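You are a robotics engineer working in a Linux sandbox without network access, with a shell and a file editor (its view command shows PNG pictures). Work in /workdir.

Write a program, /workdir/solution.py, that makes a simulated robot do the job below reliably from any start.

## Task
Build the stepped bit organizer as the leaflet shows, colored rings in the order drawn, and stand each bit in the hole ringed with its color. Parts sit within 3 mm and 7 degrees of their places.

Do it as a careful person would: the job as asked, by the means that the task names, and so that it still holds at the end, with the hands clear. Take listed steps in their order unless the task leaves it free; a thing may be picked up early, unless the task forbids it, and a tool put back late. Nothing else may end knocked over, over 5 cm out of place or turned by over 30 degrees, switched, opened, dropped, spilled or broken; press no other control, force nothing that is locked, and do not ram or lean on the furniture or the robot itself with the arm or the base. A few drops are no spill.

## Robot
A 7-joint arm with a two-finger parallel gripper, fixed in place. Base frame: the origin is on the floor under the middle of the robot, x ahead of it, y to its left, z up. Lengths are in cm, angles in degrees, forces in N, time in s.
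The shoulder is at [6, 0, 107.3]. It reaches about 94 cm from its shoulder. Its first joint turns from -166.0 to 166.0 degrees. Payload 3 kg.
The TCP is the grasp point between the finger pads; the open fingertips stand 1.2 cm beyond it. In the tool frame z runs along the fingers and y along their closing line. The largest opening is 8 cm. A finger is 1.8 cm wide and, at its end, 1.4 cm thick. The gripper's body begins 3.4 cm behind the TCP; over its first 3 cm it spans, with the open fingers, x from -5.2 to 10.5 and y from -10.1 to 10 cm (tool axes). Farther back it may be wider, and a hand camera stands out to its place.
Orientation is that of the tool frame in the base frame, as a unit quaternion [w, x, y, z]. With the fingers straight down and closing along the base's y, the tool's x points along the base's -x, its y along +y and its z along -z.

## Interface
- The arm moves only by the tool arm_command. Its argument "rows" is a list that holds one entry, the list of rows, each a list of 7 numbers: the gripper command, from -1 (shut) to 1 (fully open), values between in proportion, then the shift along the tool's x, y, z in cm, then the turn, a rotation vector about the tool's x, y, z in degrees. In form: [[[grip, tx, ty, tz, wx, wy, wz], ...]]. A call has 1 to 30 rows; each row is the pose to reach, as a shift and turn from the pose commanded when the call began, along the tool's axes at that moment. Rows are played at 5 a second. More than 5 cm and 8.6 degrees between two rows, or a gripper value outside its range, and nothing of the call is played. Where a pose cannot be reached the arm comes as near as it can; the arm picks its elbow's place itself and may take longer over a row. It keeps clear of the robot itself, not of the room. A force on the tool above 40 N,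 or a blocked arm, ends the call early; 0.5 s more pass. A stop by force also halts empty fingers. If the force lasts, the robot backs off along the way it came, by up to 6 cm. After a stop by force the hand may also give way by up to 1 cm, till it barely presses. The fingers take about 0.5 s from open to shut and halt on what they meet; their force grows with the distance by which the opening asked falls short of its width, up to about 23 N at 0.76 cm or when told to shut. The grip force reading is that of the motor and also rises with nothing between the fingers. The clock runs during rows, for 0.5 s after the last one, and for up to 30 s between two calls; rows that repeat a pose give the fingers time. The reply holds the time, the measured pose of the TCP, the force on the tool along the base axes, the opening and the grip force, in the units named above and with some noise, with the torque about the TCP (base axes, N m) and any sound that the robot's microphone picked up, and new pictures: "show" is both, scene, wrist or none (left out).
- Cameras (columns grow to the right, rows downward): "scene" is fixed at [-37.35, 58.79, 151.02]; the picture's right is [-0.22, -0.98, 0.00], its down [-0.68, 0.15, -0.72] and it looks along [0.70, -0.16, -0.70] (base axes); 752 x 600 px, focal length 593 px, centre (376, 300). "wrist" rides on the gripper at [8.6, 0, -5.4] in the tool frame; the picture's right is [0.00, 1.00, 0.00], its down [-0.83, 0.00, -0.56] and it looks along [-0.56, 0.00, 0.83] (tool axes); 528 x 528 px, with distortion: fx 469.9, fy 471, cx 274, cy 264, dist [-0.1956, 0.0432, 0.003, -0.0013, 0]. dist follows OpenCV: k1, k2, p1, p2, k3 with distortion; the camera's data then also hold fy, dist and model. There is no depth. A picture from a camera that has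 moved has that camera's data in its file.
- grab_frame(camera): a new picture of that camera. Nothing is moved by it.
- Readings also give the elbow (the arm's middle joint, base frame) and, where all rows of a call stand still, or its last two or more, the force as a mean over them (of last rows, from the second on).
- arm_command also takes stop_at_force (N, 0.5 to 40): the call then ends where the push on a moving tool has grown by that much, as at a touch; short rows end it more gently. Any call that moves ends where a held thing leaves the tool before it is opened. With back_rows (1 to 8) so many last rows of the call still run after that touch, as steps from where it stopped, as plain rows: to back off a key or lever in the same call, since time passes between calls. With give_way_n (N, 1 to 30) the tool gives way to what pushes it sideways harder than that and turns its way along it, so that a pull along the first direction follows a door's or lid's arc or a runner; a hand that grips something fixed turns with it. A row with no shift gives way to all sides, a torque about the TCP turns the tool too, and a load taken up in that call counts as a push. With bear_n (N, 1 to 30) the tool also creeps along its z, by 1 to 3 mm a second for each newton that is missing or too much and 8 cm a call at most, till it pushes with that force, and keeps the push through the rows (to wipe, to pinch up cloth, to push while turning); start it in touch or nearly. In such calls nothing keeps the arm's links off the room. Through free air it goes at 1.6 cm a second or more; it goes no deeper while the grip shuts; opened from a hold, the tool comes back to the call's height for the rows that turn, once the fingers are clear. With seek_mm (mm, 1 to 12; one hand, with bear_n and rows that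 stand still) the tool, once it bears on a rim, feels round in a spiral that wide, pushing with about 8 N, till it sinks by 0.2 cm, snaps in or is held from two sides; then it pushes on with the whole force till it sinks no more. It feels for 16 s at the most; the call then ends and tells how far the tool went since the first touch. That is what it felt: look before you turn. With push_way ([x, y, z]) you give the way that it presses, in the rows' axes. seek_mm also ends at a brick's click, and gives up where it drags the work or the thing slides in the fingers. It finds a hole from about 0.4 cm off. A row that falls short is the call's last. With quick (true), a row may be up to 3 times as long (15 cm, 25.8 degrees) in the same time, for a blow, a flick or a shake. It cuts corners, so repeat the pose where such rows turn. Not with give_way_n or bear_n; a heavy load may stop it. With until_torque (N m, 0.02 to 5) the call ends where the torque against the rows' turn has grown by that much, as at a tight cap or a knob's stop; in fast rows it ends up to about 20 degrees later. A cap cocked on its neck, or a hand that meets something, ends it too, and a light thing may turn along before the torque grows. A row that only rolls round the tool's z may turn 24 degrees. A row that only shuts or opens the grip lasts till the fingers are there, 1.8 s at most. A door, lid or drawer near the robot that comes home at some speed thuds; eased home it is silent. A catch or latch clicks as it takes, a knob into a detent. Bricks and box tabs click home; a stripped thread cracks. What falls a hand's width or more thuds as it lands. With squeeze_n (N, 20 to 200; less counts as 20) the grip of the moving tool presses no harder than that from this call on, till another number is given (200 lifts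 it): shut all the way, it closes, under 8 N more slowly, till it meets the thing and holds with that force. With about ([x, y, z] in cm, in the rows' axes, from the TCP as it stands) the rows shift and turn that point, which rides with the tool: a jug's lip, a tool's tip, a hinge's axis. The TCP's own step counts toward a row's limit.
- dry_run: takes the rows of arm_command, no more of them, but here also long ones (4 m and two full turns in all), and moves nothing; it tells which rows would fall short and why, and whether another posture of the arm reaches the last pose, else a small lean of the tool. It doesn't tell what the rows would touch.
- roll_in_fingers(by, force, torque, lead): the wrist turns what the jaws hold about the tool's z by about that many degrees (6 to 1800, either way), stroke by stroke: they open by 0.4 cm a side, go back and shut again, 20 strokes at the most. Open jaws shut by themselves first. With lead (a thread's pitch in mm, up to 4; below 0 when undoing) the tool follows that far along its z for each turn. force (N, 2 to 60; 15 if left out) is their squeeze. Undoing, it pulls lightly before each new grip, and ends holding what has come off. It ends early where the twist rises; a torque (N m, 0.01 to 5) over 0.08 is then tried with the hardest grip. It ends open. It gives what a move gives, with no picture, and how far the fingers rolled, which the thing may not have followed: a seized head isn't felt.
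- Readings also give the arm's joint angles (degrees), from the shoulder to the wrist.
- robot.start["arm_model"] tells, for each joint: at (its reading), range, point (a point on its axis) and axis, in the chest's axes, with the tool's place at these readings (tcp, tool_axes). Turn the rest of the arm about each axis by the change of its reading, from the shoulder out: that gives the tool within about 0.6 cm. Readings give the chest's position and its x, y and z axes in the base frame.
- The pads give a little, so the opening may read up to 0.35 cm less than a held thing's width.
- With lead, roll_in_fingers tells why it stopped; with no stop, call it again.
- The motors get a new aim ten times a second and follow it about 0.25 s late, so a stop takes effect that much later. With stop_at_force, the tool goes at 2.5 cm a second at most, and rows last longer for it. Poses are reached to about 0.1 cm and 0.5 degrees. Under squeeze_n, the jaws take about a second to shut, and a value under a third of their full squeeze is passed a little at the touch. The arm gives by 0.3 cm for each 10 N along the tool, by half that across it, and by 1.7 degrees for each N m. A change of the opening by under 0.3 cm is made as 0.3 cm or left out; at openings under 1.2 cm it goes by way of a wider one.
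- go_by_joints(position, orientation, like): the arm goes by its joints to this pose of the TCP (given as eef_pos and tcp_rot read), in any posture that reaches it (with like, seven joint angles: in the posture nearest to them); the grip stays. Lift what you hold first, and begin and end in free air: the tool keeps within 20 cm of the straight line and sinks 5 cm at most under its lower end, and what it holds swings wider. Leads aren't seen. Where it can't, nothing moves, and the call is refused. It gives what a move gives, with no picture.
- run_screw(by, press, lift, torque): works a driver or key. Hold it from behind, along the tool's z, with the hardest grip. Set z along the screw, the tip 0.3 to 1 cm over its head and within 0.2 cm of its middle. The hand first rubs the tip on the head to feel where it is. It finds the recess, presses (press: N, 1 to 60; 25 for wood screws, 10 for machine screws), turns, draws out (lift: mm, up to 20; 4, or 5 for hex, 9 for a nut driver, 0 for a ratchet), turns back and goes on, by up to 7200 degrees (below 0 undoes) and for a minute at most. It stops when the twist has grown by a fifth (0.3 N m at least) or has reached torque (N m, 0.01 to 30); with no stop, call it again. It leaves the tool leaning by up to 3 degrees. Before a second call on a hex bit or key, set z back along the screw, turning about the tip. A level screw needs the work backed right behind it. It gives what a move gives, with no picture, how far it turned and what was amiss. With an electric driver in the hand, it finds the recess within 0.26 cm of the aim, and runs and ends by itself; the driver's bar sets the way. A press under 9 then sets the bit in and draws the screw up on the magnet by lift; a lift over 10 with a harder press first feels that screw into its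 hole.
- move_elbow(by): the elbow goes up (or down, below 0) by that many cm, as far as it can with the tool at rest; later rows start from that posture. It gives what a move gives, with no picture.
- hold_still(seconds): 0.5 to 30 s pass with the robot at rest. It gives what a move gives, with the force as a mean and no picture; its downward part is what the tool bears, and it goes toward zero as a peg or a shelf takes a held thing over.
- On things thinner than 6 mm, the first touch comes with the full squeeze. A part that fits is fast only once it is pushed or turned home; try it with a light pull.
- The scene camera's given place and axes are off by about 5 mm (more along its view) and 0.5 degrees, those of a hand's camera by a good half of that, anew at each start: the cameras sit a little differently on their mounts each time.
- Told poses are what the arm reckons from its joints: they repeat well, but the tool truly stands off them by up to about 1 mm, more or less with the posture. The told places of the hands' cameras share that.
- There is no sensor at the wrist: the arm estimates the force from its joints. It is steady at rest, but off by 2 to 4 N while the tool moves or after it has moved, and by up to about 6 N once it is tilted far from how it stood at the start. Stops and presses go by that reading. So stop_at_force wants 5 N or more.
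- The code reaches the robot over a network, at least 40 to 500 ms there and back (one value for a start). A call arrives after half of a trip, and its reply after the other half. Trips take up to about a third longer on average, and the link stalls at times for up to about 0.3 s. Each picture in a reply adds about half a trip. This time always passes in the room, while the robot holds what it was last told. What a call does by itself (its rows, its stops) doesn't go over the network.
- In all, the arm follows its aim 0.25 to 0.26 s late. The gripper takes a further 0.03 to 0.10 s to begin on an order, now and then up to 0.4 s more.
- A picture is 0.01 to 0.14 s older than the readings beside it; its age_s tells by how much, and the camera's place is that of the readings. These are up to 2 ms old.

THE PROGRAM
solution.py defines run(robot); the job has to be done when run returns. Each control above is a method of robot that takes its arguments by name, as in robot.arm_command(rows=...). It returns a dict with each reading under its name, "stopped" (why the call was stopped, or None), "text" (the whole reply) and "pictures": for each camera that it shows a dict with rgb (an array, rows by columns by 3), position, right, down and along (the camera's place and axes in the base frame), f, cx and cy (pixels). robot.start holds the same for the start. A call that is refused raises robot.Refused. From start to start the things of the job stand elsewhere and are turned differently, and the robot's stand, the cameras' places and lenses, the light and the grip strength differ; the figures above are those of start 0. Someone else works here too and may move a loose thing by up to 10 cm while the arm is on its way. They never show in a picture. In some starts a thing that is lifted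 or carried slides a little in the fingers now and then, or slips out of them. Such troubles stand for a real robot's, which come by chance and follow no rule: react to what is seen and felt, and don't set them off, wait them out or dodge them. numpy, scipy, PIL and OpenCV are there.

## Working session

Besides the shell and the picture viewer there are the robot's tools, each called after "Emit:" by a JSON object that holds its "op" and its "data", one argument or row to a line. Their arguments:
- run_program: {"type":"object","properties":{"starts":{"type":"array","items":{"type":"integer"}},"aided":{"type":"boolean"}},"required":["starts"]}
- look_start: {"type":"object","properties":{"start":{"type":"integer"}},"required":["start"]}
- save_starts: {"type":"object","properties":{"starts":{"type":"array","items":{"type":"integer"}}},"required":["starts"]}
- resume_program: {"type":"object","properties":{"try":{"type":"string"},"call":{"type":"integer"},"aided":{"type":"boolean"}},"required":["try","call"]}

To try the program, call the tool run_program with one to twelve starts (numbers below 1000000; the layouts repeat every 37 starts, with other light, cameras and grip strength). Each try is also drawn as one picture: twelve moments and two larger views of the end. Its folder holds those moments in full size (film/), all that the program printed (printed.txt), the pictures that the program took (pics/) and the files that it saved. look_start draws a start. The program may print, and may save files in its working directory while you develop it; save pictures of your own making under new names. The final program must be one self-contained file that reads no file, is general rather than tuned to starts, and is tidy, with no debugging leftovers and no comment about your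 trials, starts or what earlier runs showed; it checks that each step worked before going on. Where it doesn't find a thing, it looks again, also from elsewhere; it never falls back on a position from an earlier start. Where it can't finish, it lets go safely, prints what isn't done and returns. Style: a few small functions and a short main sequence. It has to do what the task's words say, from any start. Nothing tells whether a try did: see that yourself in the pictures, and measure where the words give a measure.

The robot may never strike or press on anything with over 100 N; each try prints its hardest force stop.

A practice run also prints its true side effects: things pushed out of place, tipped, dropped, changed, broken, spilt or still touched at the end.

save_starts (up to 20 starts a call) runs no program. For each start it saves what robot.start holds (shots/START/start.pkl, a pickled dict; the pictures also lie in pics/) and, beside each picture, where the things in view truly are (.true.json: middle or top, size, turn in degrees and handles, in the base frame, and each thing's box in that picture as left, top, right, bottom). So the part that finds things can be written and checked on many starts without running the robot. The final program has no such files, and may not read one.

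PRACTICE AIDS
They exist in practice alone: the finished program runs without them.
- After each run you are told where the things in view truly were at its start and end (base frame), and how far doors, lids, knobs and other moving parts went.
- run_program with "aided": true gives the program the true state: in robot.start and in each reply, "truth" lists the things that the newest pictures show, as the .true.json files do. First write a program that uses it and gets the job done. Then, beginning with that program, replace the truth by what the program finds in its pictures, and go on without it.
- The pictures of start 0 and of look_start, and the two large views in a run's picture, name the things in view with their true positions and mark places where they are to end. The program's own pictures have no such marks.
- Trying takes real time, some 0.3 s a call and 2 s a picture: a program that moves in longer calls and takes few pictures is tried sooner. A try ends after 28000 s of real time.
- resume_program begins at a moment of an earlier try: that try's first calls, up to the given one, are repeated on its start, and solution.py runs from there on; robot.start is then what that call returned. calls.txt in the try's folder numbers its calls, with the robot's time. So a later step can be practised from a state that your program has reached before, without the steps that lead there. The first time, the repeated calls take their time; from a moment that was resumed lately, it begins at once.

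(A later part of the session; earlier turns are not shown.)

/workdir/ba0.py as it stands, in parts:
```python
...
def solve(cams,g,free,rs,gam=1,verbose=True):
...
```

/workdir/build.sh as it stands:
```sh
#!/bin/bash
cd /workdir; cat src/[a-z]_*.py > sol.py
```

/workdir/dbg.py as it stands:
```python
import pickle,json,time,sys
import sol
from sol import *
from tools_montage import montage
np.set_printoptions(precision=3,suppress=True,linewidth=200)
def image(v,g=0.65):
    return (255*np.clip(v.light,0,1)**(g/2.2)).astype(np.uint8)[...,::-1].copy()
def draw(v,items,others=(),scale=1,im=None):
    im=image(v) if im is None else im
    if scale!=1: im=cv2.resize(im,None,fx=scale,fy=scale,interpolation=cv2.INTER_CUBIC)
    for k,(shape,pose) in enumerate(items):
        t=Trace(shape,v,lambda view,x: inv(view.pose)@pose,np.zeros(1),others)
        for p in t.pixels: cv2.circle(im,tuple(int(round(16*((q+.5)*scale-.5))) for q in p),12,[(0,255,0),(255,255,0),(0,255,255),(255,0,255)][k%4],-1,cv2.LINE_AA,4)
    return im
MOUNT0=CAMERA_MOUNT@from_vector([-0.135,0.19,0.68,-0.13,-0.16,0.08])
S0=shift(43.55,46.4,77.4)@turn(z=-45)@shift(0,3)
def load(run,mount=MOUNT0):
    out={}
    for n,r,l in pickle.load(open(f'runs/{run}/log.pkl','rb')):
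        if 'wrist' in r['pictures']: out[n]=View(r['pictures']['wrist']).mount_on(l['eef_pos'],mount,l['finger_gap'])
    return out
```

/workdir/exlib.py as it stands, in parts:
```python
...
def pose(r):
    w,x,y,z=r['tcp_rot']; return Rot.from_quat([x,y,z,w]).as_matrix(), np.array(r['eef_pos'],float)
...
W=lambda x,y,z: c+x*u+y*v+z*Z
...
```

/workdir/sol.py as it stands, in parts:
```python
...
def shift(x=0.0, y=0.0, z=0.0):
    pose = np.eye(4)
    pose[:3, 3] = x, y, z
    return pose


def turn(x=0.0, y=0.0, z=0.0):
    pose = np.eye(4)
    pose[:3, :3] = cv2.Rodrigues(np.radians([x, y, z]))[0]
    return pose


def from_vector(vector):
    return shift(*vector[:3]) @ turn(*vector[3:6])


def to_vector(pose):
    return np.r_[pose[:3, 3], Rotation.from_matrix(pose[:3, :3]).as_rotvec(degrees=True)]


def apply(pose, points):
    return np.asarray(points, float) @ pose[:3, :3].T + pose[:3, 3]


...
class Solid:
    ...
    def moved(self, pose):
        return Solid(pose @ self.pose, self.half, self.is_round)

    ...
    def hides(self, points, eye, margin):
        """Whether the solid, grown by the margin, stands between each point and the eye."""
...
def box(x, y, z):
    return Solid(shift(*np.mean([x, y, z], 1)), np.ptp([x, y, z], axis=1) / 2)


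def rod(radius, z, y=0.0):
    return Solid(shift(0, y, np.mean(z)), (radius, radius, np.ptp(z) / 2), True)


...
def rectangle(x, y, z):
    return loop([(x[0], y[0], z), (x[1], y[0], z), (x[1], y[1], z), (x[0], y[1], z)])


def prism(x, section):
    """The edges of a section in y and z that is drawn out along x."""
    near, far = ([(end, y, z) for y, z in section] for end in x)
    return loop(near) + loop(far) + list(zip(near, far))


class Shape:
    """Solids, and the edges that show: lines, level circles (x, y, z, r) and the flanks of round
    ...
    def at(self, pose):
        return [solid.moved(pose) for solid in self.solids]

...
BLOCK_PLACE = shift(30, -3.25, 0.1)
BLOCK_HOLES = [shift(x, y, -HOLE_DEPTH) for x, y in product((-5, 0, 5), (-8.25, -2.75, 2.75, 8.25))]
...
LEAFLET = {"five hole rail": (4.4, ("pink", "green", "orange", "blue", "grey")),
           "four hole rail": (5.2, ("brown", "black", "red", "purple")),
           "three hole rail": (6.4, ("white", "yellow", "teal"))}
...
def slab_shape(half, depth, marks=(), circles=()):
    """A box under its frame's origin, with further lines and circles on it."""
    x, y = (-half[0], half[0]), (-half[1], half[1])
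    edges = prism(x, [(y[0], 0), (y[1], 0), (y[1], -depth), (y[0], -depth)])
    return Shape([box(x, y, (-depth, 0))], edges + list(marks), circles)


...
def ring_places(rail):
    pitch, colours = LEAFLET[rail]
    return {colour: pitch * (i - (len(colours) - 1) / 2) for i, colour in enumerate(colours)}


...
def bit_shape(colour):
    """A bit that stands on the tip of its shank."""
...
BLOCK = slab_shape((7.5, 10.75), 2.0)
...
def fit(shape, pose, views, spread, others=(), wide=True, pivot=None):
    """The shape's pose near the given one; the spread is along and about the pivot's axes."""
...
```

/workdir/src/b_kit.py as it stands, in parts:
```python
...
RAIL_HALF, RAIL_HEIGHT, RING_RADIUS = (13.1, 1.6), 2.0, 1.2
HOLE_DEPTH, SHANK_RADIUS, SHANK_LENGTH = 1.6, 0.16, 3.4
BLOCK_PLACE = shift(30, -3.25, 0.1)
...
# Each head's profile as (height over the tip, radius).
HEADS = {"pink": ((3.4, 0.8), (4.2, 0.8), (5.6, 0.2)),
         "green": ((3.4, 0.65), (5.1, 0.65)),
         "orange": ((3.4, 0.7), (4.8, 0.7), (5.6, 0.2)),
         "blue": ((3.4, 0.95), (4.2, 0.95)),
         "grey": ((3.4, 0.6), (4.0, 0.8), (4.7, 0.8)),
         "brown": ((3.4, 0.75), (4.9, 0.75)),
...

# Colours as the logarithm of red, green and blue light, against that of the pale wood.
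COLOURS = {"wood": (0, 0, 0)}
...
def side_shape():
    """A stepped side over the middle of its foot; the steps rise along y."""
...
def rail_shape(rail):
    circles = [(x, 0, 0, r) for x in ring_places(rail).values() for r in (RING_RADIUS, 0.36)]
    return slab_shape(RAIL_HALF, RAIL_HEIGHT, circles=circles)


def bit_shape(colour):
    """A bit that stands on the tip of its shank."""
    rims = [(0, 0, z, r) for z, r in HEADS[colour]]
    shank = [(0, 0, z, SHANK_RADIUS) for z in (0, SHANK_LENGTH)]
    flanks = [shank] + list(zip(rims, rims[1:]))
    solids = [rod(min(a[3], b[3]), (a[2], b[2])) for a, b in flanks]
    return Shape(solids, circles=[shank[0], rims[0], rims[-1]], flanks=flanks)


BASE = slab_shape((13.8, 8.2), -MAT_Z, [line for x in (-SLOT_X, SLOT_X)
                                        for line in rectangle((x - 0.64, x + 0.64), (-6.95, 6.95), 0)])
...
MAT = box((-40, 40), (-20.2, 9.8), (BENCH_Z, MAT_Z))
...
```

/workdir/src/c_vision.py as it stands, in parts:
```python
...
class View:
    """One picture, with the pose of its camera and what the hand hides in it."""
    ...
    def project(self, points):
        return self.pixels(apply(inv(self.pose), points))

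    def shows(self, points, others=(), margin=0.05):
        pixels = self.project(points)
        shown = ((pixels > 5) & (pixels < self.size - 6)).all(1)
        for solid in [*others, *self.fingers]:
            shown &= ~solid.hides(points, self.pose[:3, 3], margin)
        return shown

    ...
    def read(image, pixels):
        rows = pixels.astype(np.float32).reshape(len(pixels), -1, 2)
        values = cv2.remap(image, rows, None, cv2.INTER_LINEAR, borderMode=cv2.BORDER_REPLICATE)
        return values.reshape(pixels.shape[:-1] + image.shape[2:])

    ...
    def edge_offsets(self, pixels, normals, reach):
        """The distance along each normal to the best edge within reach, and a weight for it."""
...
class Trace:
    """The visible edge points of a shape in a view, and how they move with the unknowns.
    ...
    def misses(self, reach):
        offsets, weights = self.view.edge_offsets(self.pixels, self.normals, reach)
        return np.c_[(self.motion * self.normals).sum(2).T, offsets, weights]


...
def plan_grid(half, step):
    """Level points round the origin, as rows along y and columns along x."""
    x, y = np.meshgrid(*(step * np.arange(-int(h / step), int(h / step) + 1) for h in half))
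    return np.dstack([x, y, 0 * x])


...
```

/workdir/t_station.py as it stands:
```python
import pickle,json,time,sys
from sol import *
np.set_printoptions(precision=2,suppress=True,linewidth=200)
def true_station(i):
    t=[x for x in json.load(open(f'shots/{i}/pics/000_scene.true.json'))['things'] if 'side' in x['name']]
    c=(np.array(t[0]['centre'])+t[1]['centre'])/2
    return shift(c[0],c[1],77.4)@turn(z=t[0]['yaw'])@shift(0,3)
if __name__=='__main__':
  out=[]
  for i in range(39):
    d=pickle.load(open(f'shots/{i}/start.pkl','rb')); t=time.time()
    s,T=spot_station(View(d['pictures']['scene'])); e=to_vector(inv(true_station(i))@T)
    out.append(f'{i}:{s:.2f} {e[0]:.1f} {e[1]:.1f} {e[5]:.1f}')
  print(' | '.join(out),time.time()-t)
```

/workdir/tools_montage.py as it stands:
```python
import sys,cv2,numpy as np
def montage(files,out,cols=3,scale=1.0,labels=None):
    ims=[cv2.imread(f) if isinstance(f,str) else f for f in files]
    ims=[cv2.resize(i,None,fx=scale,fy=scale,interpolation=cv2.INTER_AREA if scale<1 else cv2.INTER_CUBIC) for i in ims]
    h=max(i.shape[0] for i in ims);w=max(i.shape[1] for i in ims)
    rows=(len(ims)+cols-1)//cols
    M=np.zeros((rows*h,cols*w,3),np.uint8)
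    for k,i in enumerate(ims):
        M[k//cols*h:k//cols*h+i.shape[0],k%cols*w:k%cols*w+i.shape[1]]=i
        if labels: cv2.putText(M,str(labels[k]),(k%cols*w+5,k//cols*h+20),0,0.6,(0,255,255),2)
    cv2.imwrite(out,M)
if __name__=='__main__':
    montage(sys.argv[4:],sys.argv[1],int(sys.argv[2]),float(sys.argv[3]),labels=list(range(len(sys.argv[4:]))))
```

View /workdir/tmp/m.png

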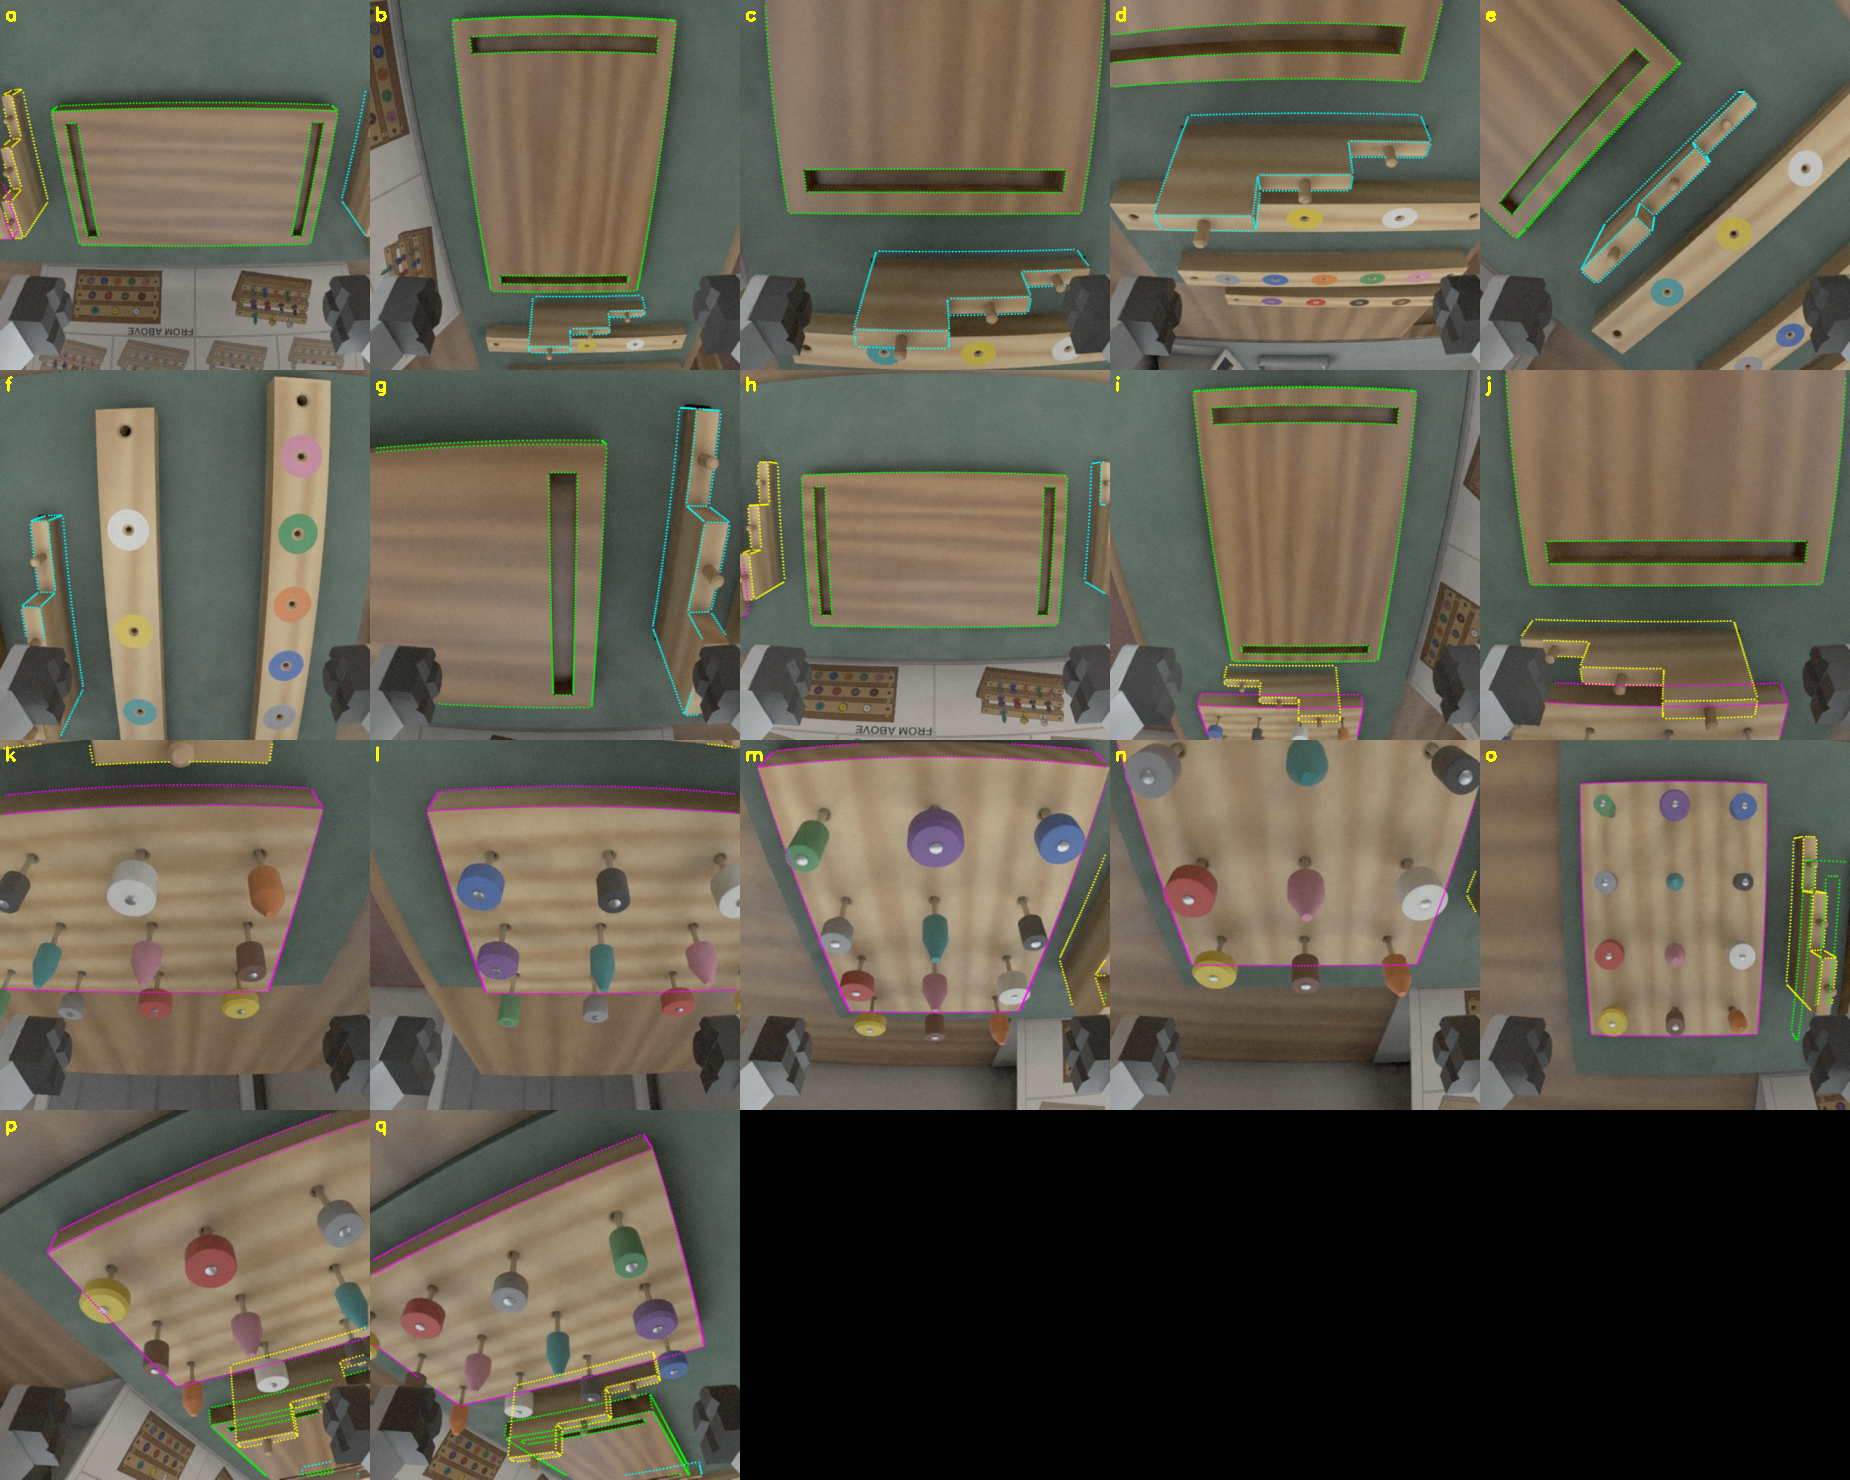

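```bash
cd /workdir && cat > tmp/t2.py <<'E'
import sys; sys.path.insert(0,'/workdir')
from dbg import *
V=load('006_start0'); vs=[V[n] for n in 'klmnopq']
B,s=fit(BLOCK,S0@BLOCK_PLACE,vs,(.3,.3,.3,.5,.5,1)); print(to_vector(inv(S0)@B),s)
ARR='blue black white orange purple teal pink brown green grey red yellow'.split()
P={c:B@h for c,h in zip(ARR,BLOCK_HOLES)}
ims=[]
for c in ARR:
    sh=bit_shape(c); oth=BLOCK.at(B)+[s for k in ARR if k!=c for s in bit_shape(k).at(P[k])]
    T,s=fit(sh,P[c],vs,(.05,.05,.1,3,3,.01),oth); print(c,to_vector(inv(P[c])@T),round(s,2))
    good=sorted([v for v in vs if v.shows(apply(T,[(0,0,1.7),(0,0,5.6)])).all()],key=lambda v:norm(v.pose[:3,3]-T[:3,3]))[:2]
    for v in good:
        p=v.project(apply(T,[(0,0,3.8)]))[0]; im=draw(v,[(sh,T)],oth,scale=2)
        ims.append(cv2.getRectSubPix(im,(290,290),tuple(p*2))[::-1,::-1])
montage(ims,'tmp/m.png',6,1)
E
python tmp/t2.py
```

```text
[30.037 -3.24   0.072 -0.121  0.047 -0.011] 0.7870682747277897
blue [ 0.032 -0.051  0.057  0.96  -1.59  -0.   ] 0.73
black [-0.001 -0.02   0.048  1.59  -1.1    0.   ] 0.6
white [ 0.01  -0.05   0.072  0.85  -1.2    0.   ] 0.65
orange [-0.023 -0.004  0.025  1.581 -0.659 -0.   ] 0.86
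purple [-0.003 -0.021  0.101  1.455 -0.921 -0.   ] 0.61
teal [-0.021 -0.028  0.015  1.382 -0.649 -0.   ] 0.73
pink [-0.02  -0.005  0.025  1.703 -0.658 -0.   ] 0.76
brown [-0.007 -0.027  0.089  1.201 -0.906  0.   ] 0.65
green [ 0.013 -0.014  0.064  1.709 -1.17  -0.   ] 0.71
grey [-0.003 -0.021  0.099  1.59  -0.712  0.   ] 0.6
red [ 0.007 -0.014  0.086  1.628 -1.033  0.   ] 0.62
yellow [-0.004 -0.004  0.13   1.611 -1.083  0.   ] 0.67
```

View /workdir/tmp/m.png

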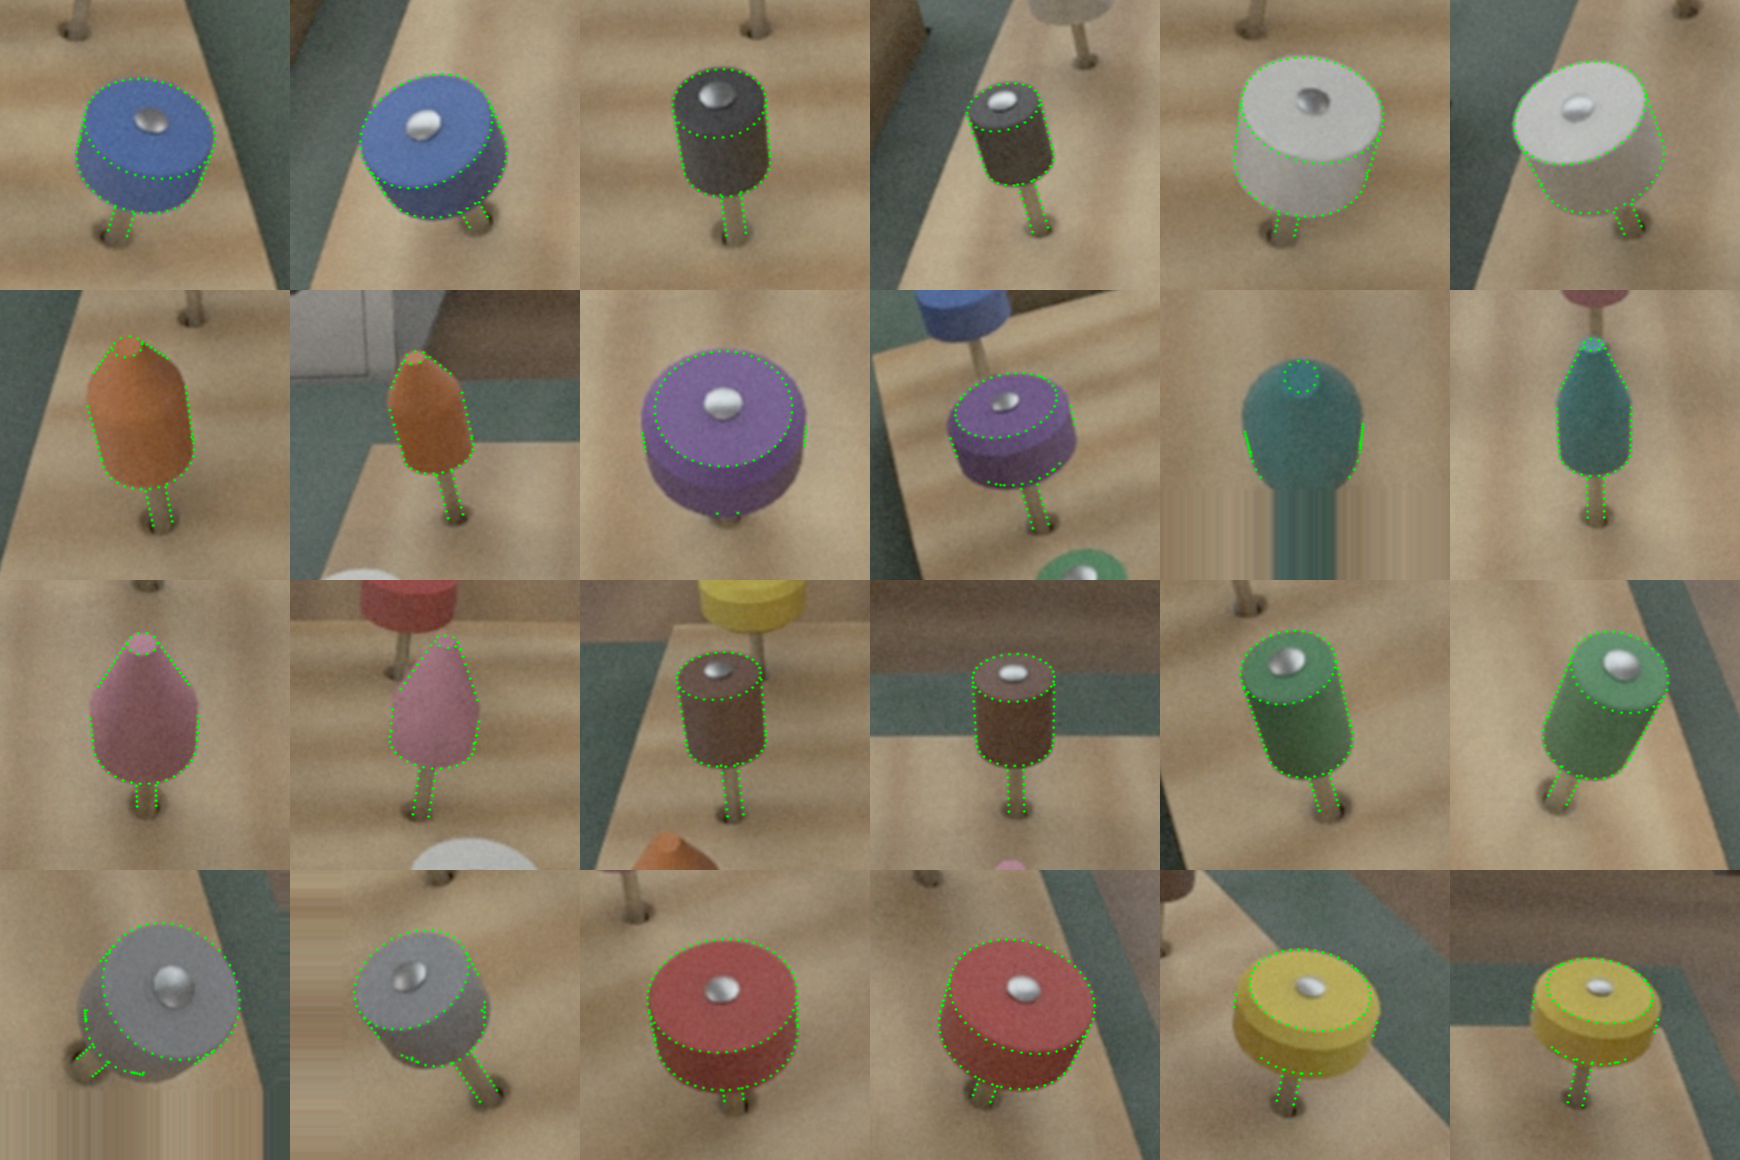

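```bash
cd /workdir && sed -i 's/circles=\[shank\[0\], rims\[0\], rims\[-1\]\]/circles=[shank[0], *rims]/' src/b_kit.py && ./build.sh && cat > tmp/t3.py <<'E'
import sys; sys.path.insert(0,'/workdir')
from dbg import *
from scipy.optimize import minimize
V=load('006_start0'); vs=[V[n] for n in 'klmnpq']
B,s=fit(BLOCK,S0@BLOCK_PLACE,vs,(.3,.3,.3,.5,.5,1))
ARR='blue black white orange purple teal pink brown green grey red yellow'.split()
P={c:B@h for c,h in zip(ARR,BLOCK_HOLES)}
HEADS['grey']=((3.4,.65),(3.9,.8),(4.7,.8))
for c in sys.argv[1:]:
    oth=BLOCK.at(B); H0=np.array(HEADS[c]); 
    good=sorted([v for v in vs if v.shows(apply(P[c],[(0,0,1.7),(0,0,5.)])).all()],key=lambda v:norm(v.pose[:3,3]-P[c][:3,3]))[:4]
    Ts=[fit(bit_shape(c),P[c],[v],(.05,.05,.02,3,3,.01),oth)[0] for v in good]
    for it in range(3):
        def cost(x):
            HEADS[c]=tuple(map(tuple,x.reshape(-1,2))); sh=bit_shape(c); tot=[]
            for v,T in zip(good,Ts):
                m=Trace(sh,v,lambda view,x: inv(view.pose)@T,np.zeros(1),oth).misses(3)
                tot.append(m[:,-1]*np.exp(-m[:,-2]**2/2/.8**2))
            return -np.concatenate(tot).mean()
        x0=np.array(HEADS[c]).ravel()
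        r=minimize(cost,x0,method='Nelder-Mead',options=dict(maxfev=120,initial_simplex=np.r_[[x0],x0+.05*np.eye(len(x0))])); cost(r.x)
        Ts=[fit(bit_shape(c),P[c]@from_vector(to_vector(inv(P[c])@T)*[1,1,0,1,1,0]),[v],(.05,.05,.02,3,3,.01),oth,wide=False)[0] for v,T in zip(good,Ts)]
    print(c,r.x.round(2),round(-r.fun,2),flush=True)
E
(OMP_NUM_THREADS=1 python tmp/t3.py blue black white orange purple teal & OMP_NUM_THREADS=1 python tmp/t3.py pink brown green grey red yellow; wait)
```

```text
blue [3.32 0.96 4.21 0.95] 0.88
pink [3.38 0.79 4.27 0.81 5.6  0.2 ] 0.66
black [3.35 0.65 4.73 0.65] 0.83
brown [3.31 0.75 4.91 0.75] 0.8
white [3.3  1.   4.61 1.  ] 0.82
green [3.35 0.66 5.11 0.65] 0.83
orange [3.4  0.71 4.84 0.69 5.6  0.19] 0.75
grey [3.49 0.65 3.71 0.81 4.7  0.8 ] 0.83
purple [3.43 1.04 3.49 1.11 4.31 1.11 4.52 0.91] 0.81
red [3.3  1.1  4.31 1.1 ] 0.85
teal [3.4  0.65 4.58 0.66 5.81 0.2 ] 0.76
yellow [3.5  0.99 3.51 1.21 4.21 1.21 4.43 1.02] 0.82
```

```bash
cd /workdir && python - <<'E'
s=open('src/b_kit.py').read()
a=s.index('HEADS = {'); b=s.index('# Colours as')
s=s[:a]+'''HEADS = {"pink": ((3.3, 0.8), (4.25, 0.8), (5.6, 0.2)),
         "green": ((3.3, 0.65), (5.1, 0.65)),
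         "orange": ((3.3, 0.7), (4.8, 0.7), (5.6, 0.2)),
         "blue": ((3.3, 0.95), (4.2, 0.95)),
         "grey": ((3.3, 0.5), (3.7, 0.8), (4.7, 0.8)),
         "brown": ((3.3, 0.75), (4.9, 0.75)),
         "black": ((3.3, 0.65), (4.7, 0.65)),
         "red": ((3.3, 1.1), (4.3, 1.1)),
         "purple": ((3.3, 0.9), (3.5, 1.1), (4.3, 1.1), (4.5, 0.9)),
         "white": ((3.3, 1.0), (4.6, 1.0)),
         "yellow": ((3.3, 1.0), (3.5, 1.2), (4.2, 1.2), (4.4, 1.0)),
         "teal": ((3.3, 0.65), (4.6, 0.65), (5.8, 0.2))}

'''+s[b:]
s=s.replace('1.6, 0.16, 3.4','1.6, 0.16, 3.3')
open('src/b_kit.py','w').write(s)
E
./build.sh; cat > tmp/t4.py <<'E'
import sys; sys.path.insert(0,'/workdir')
from dbg import *
V=load('007_start0'); print(list(V))
S=S0@shift(.03,0,-.08); side=side_shape(); ims=[]
for s in (-1,1):
    G=inv(V[f'side_grip{s}'].hand)@S@shift(s*18.5,-3,-3)
    for n in ('side_pre','side_up','side_hover'):
        v=V[n+str(s)]
        g=S@shift(s*18.5,-3,-3) if n=='side_pre' else v.hand@G
        T,q=fit(side,g,[v],(.1,.3,.3,3,.5,.5),[MAT.moved(S)],pivot=g@shift(0,3.6,5.8))
        Tb,qb=fit(BASE,S,[v],(.1,.1,.05,.1,.1,.2),side.at(T),wide=False,pivot=S@shift(s*11.9))
        print(n,s,to_vector(inv(g)@T),round(q,2),'base',to_vector(inv(S@shift(s*11.9))@Tb@shift(s*11.9)),round(qb,2))
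        ims.append(draw(v,[(BASE,Tb)],side.at(T),im=draw(v,[(side,T)])))
for n,row,name in ((5,0,'five'),(4,1,'four'),(3,2,'three')):
    sh=rail_shape(name+' hole rail'); SS=[S@shift(x,0,-1.2) for x in (-11.9,11.9)]
    for k in ('rail_up','rail_hover'):
        v=V[k+str(n)]; g=v.hand@turn(y=180)@shift(0,0,.5)
        T,q=fit(sh,g,[v],(.4,.05,.2,.5,2,.5)); print(k,n,to_vector(inv(g)@T),round(q,2))
        im=draw(v,[(sh,T)])
        if k=='rail_hover':
            im=draw(v,[(BASE,S),(side,SS[0]),(side,SS[1])],sh.at(T),im=im)
        ims.append(im)
for c in ('white','yellow','teal','brown'):
    sh=bit_shape(c); v=V['bit_hover'+c]; g=v.hand@turn(y=180)@shift(0,0,-4.25)
    T,q=fit(sh,g,[v],(.2,.05,.2,1,4,.01),pivot=g@shift(0,0,4.25)); print(c,to_vector(inv(g)@T),round(q,2))
    ims.append(draw(v,[(sh,T)]))
montage(ims,'tmp/m.png',4,0.9)
E
python tmp/t4.py
```

```text
['side_pre-1', 'side_grip-1', 'side_up-1', 'side_hover-1', 'side_in-1', 'side_open-1', 'side_pre1', 'side_grip1', 'side_up1', 'side_hover1', 'side_in1', 'side_open1', 'built', 'rail_pre5', 'rail_grip5', 'rail_up5', 'rail_hover5', 'rail_in5', 'rail_pre4', 'rail_grip4', 'rail_up4', 'rail_hover4', 'rail_in4', 'rail_pre3', 'rail_grip3', 'rail_up3', 'rail_hover3', 'rail_in3', 'built2', 'bit_prewhite', 'bit_gripwhite', 'bit_liftwhite', 'bit_hoverwhite', 'bit_inwhite', 'bit_openwhite', 'bit_preyellow', 'bit_gripyellow', 'bit_liftyellow', 'bit_hoveryellow', 'bit_inyellow', 'bit_openyellow', 'bit_preteal', 'bit_gripteal', 'bit_liftteal', 'bit_hoverteal', 'bit_inteal', 'bit_openteal', 'bit_prebrown', 'bit_gripbrown', 'bit_liftbrown', 'bit_hoverbrown', 'bit_inbrown', 'bit_openbrown', 'built3']
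side_pre -1 [-0.033  0.122 -0.104  0.056 -0.058  0.005] 0.91 base [ 0.001  0.041 -0.033  0.071  0.048  0.01 ] 0.91
side_up -1 [ 0.017  0.104 -0.079  0.722 -0.108 -0.072] 0.84 base [ 0.021  0.06  -0.056  0.002  0.01  -0.031] 0.92
side_hover -1 [ 0.013  0.092 -0.073  0.668 -0.04  -0.052] 0.81 base [ 0.007  0.025  0.007 -0.003 -0.029 -0.064] 0.96
side_pre 1 [-0.004  0.087 -0.045 -0.473 -0.047  0.011] 0.86 base [-0.034  0.04  -0.006  0.022 -0.086 -0.086] 0.93
side_up 1 [-0.017  0.114 -0.04   0.583 -0.031 -0.148] 0.8 base [-0.031  0.004 -0.036 -0.008 -0.068 -0.043] 0.92
side_hover 1 [-0.02   0.061 -0.015 -0.347 -0.006 -0.089] 0.76 base [-0.039  0.033  0.008  0.002  0.002  0.077] 0.96
rail_up 5 [-0.047  0.013 -0.064  0.084  0.072  0.333] 0.79
rail_hover 5 [-0.047  0.013 -0.065  0.103  0.061  0.325] 0.87
rail_up 4 [-0.252  0.01   0.279  0.221 -0.095  0.347] 0.92
rail_hover 4 [-0.253  0.011  0.279  0.201 -0.094  0.295] 0.97
rail_up 3 [-0.037 -0.004  0.093  0.952 -0.111 -0.025] 0.89
rail_hover 3 [-0.037 -0.002  0.091  1.006 -0.092 -0.013] 0.88
white [-0.102  0.048  0.138  0.48  -0.079  0.   ] 0.8
yellow [ 0.185  0.007  0.253 -0.116 -1.679 -0.   ] 0.76
teal [ 0.1    0.011 -0.103 -0.079  0.1    0.   ] 0.66
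brown [-0.008  0.031 -0.012  0.201 -0.332  0.   ] 0.76
```

View /workdir/tmp/m.png

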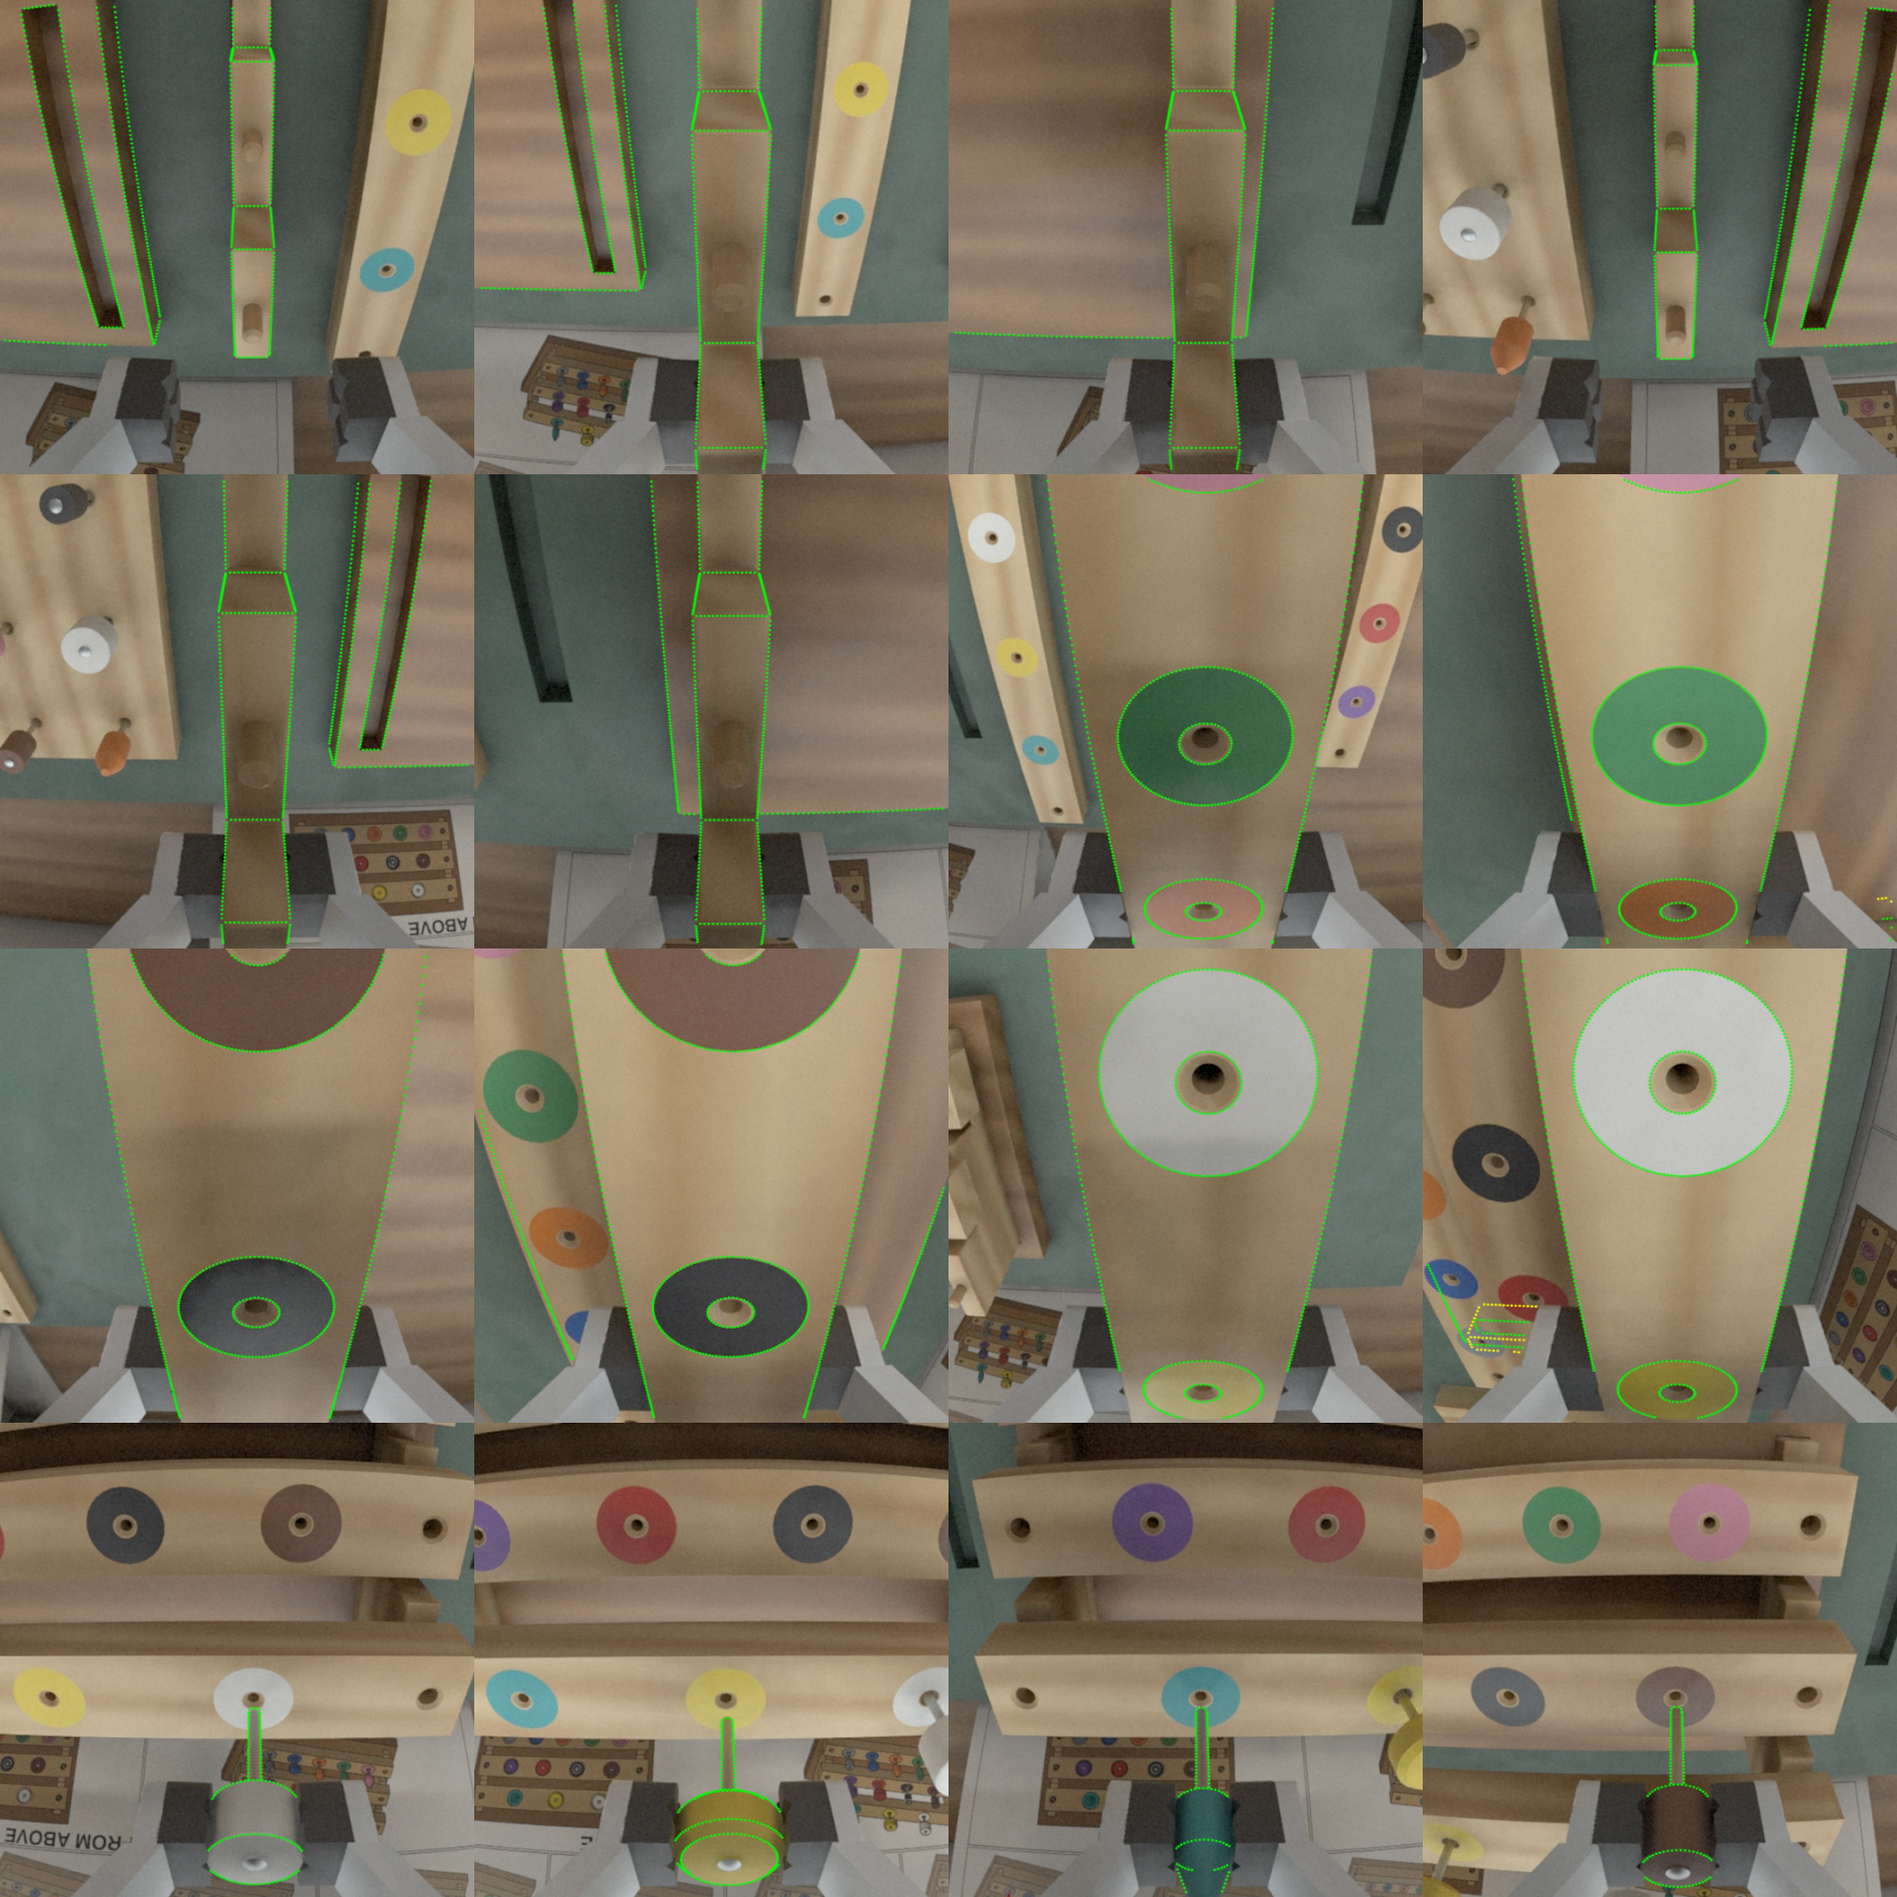

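```bash
cd /workdir && cat > tmp/t5.py <<'E'
import sys; sys.path.insert(0,'/workdir')
from dbg import *
V=load('006_start0'); W=load('007_start0')
def refine(make,p0,views,poses,others,prior=.05,names=None):
    p=np.array(p0,float); poses=list(poses)
    for it in range(4):
        rows=[];n=len(views); k=len(p)
        for i,v in enumerate(views):
            sh=make(p); poses[i],_=fit(sh,poses[i],[v],(.1,.1,.1,.3,.3,.3),others,wide=False)
            T=poses[i]; eye=(inv(T)@v.pose)[:3,3]
            L0=np.array(sh.lines,float)
            for j,(a,b) in enumerate(L0):
                c=int(norm(b-a)/(.01*norm((a+b)/2-eye))); 
                if c<1: continue
                f=np.linspace(0,1,c+2)[1:-1,None]; pts=a+f*(b-a)
                ok=~np.any([s.hides(pts,eye,-.02) for s in sh.solids],0)&v.shows(apply(T,pts),others)
                if not ok.any(): continue
                f=f[ok];pts=pts[ok]; px=v.project(apply(T,pts)); t=v.project(apply(T,pts+.01*(b-a)/norm(b-a)))-px; nr=t[:,::-1]*(1,-1)/norm(t,axis=1)[:,None]
                o,w=v.edge_offsets(px,nr,3); J=np.zeros((len(pts),k+6*n))
                for q in range(k):
                    a2,b2=np.array(make(p+1e-3*np.eye(k)[q]).lines[j],float); J[:,q]=((v.project(apply(T,a2+f*(b2-a2)))-px)*nr).sum(1)/1e-3
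                for q in range(6): J[:,k+6*i+q]=((v.project(apply(T@from_vector(1e-3*np.eye(6)[q]),pts))-px)*nr).sum(1)/1e-3
                rows.append(np.c_[J,o,w])
        R=np.vstack(rows); J,o,w=R[:,:-2],R[:,-2],R[:,-1]; x=np.zeros(J.shape[1]); sp=np.r_[[prior]*k,[.02,.02,.02,.05,.05,.05]*n]
        for _ in range(10):
            tr=w/(1+((o-J@x)/.6)**2); x=np.linalg.solve(J.T*tr@J+np.diag(sp**-2.),J.T@(tr*o))
        p+=x[:k]
    print(p,'med',np.median(abs(o-J@x)).round(2)); return poses
def mside(p):
    ends=[-p[0],p[1],p[2],p[0]]; tops=p[3:6]; h=p[6]
    section=[(ends[0],0)]+[(ends[i+k],tops[i]) for i in range(3) for k in (0,1)]+[(ends[3],0)]
    return Shape([box((-h,h),(ends[i],ends[3]),(0,tops[i])) for i in range(3)]+[rod(.29,(t,t+1.2),y) for t,y in zip(tops,(-4.6,0,4.6))],prism((-h,h),section))
vs=[V[n] for n in 'cdeg']+[V[n] for n in 'ij']; ps=[S0@shift(-18.5,-3,-3)]*4+[S0@shift(18.5,-3,-3)]*2
P=refine(mside,[6.9,-2.3,2.3,2.4,4.8,7.2,.6],vs,ps,[MAT.moved(S0)]+BASE.at(S0)+BLOCK.at(S0@BLOCK_PLACE))
for T in P: print(to_vector(inv(S0)@T))
def mbase(p): return slab_shape(p[:2],p[2],[l for x in (-p[3],p[3]) for l in rectangle((x-p[4],x+p[4]),(-p[5],p[5]),0)])
vs=[V[n] for n in 'abcdghij']; side=side_shape()
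P=refine(mbase,[13.8,8.2,1.9,11.9,.64,6.95],vs,[S0]*8,[s for x in (-18.5,18.5) for s in side.at(S0@shift(x,-3,-3))])
for T in P: print(to_vector(inv(S0)@T))
E
python tmp/t5.py
```

```text
[ 6.898 -2.304  2.31   2.397  4.799  7.211  0.583] med 0.18
[-18.52   -3.017  -3.151  -0.071  -0.299   0.028]
[-18.519  -2.975  -3.1    -0.116  -0.094   0.135]
[-18.493  -3.011  -3.174  -0.563  -0.072   0.045]
[-18.477  -2.987  -3.09   -0.56   -0.186   0.21 ]
[18.617 -2.988 -3.103 -0.061  0.123  0.037]
[18.61  -2.999 -3.128 -0.096 -0.211 -0.349]
[13.791  8.196  1.799 11.913  0.634  6.96 ] med 0.1
[ 0.017  0.037 -0.076 -0.188 -0.067 -0.03 ]
[ 0.008 -0.005 -0.11  -0.065  0.065  0.003]
[ 0.02  -0.019 -0.093 -0.048  0.023  0.002]
[ 0.045  0.019 -0.007  0.029 -0.067 -0.048]
[ 0.041  0.018  0.007 -0.389 -0.097 -0.008]
[ 0.026 -0.014 -0.076 -0.125 -0.051 -0.001]
[ 0.061  0.022 -0.081  0.013 -0.167 -0.013]
[ 0.032  0.003 -0.099  0.017 -0.158 -0.003]
```

```bash
cd /workdir && cat > tmp/t6.py <<'E'
import sys; sys.path.insert(0,'/workdir')
from dbg import *
from t_station import true_station
np.set_printoptions(precision=2)
V=load('006_start0'); W=load('007_start0')
ARR='blue black white orange purple teal pink brown green grey red yellow'.split()
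B=S0@BLOCK_PLACE; a=np.arange(12)*np.pi/6; C=np.c_[np.cos(a),np.sin(a),0*a]
def med(v,p):
    p=p[v.shows(p)]
    return np.median(v.read(v.tones,v.project(p)),0) if len(p)>6 else np.full(3,np.nan)
def heads(v,B):
    w=med(v,apply(B,plan_grid((7,10),1).reshape(-1,3)))
    return np.array([med(v,apply(B@h,C*.45+(0,0,3.95)))-w for h in BLOCK_HOLES])
H=np.array([heads(V[n],B) for n in 'kmopq'])
Sc=[]
for i in (2,5,7,9,32):
    d=pickle.load(open(f'shots/{i}/start.pkl','rb')); v=View(d['pictures']['scene'])
    Bq,s=fit(BLOCK,true_station(i)@BLOCK_PLACE,[v],(1,1,.5,.3,.3,1)); Sc.append(heads(v,Bq))
v=W['built2']; R={}
for k,r in enumerate(LEAFLET):
    T=S0@shift(0,4.6*(k-1),3.2+2.4*k); w=med(v,apply(T,[(x,y,0) for x in range(-11,12) for y in (-1.35,1.35)]))
    for c,x in ring_places(r).items(): R[c]=med(v,apply(T,C*.8+(x,0,0)))-w
for j,c in enumerate(ARR): print(c.ljust(7),np.nanmean(H[:,j],0),np.nanstd(H[:,j],0),'scene',np.mean(Sc,0)[j],np.std(Sc,0)[j],'ring',R[c])
v=V['o']; w=med(v,apply(B,plan_grid((7,10),1).reshape(-1,3))); print('wood',w,'mat',med(v,apply(B,C*.5+(-9,-5,-2)))-w,'bench',med(v,apply(B,C*1+(14,0,-3.5)))-w)
v=V['e']; w=med(v,apply(S0,C*.5+(-24.2,-6,0))); print('wood',w,'base',med(v,apply(S0,C*1+(-9,2,0)))-w,'mat',med(v,apply(S0,C*1+(-20,-13,-2)))-w)
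E
python tmp/t6.py 2>&1 | grep -v Warn
```

```text
blue    [-1.94 -0.8   0.97] [0.08 0.08 0.13] scene [-1.6  -0.6   1.13] [0.14 0.1  0.08] ring [-2.19 -1.03  0.87]
black   [-2.3  -2.06 -1.62] [0.35 0.43 0.55] scene [-1.51 -1.26 -0.89] [0.12 0.1  0.08] ring [-1.81 -1.33 -0.54]
white   [0.01 0.35 0.86] [0.5  0.63 0.78] scene [0.54 0.96 1.58] [0.05 0.05 0.05] ring [0.31 0.66 1.25]
orange  [-0.52 -1.47 -2.07] [0.22 0.29 0.31] scene [-0.41 -1.27 -1.85] [0.12 0.07 0.04] ring [ 0.26 -0.52 -0.99]
purple  [-1.12 -1.29  0.56] [0.12 0.13 0.14] scene [-0.9  -1.08  0.78] [0.1  0.12 0.09] ring [-1.04 -1.13  0.72]
teal    [-2.47 -0.87 -0.3 ] [0.32 0.35 0.44] scene [-2.39 -1.03 -0.5 ] [0.08 0.12 0.13] ring [-2.09 -0.25  0.45]
pink    [-0.5  -1.16 -0.31] [0.31 0.36 0.48] scene [-0.43 -1.11 -0.28] [0.1  0.08 0.08] ring [ 0.29 -0.23  0.86]
brown   [-1.78 -2.09 -1.89] [0.41 0.52 0.65] scene [-1.5  -1.74 -1.54] [0.12 0.13 0.13] ring [-0.95 -1.11 -0.63]
green   [-2.06 -0.72 -1.04] [0.4  0.45 0.5 ] scene [-1.65 -0.65 -0.79] [0.21 0.24 0.27] ring [-1.86 -0.16 -0.31]
grey    [-1.09 -0.73 -0.13] [0.34 0.42 0.53] scene [-0.7  -0.29  0.39] [0.15 0.17 0.23] ring [-0.78 -0.27  0.56]
red     [-0.07 -1.47 -0.9 ] [0.06 0.13 0.1 ] scene [ 0.04 -1.37 -0.79] [0.02 0.07 0.08] ring [-0.1  -1.33 -0.65]
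yellow  [ 0.36  0.52 -0.92] [0.21 0.27 0.37] scene [ 0.5   0.65 -0.7 ] [0.04 0.04 0.07] ring [ 0.23  0.31 -0.87]
wood [-1.77 -2.22 -2.93] mat [-2.21 -1.43 -0.97] bench [-0.8  -0.9  -0.84]
wood [-1.28 -1.7  -2.51] base [-0.63 -0.72 -0.45] mat [-2.29 -1.4  -0.84]
```

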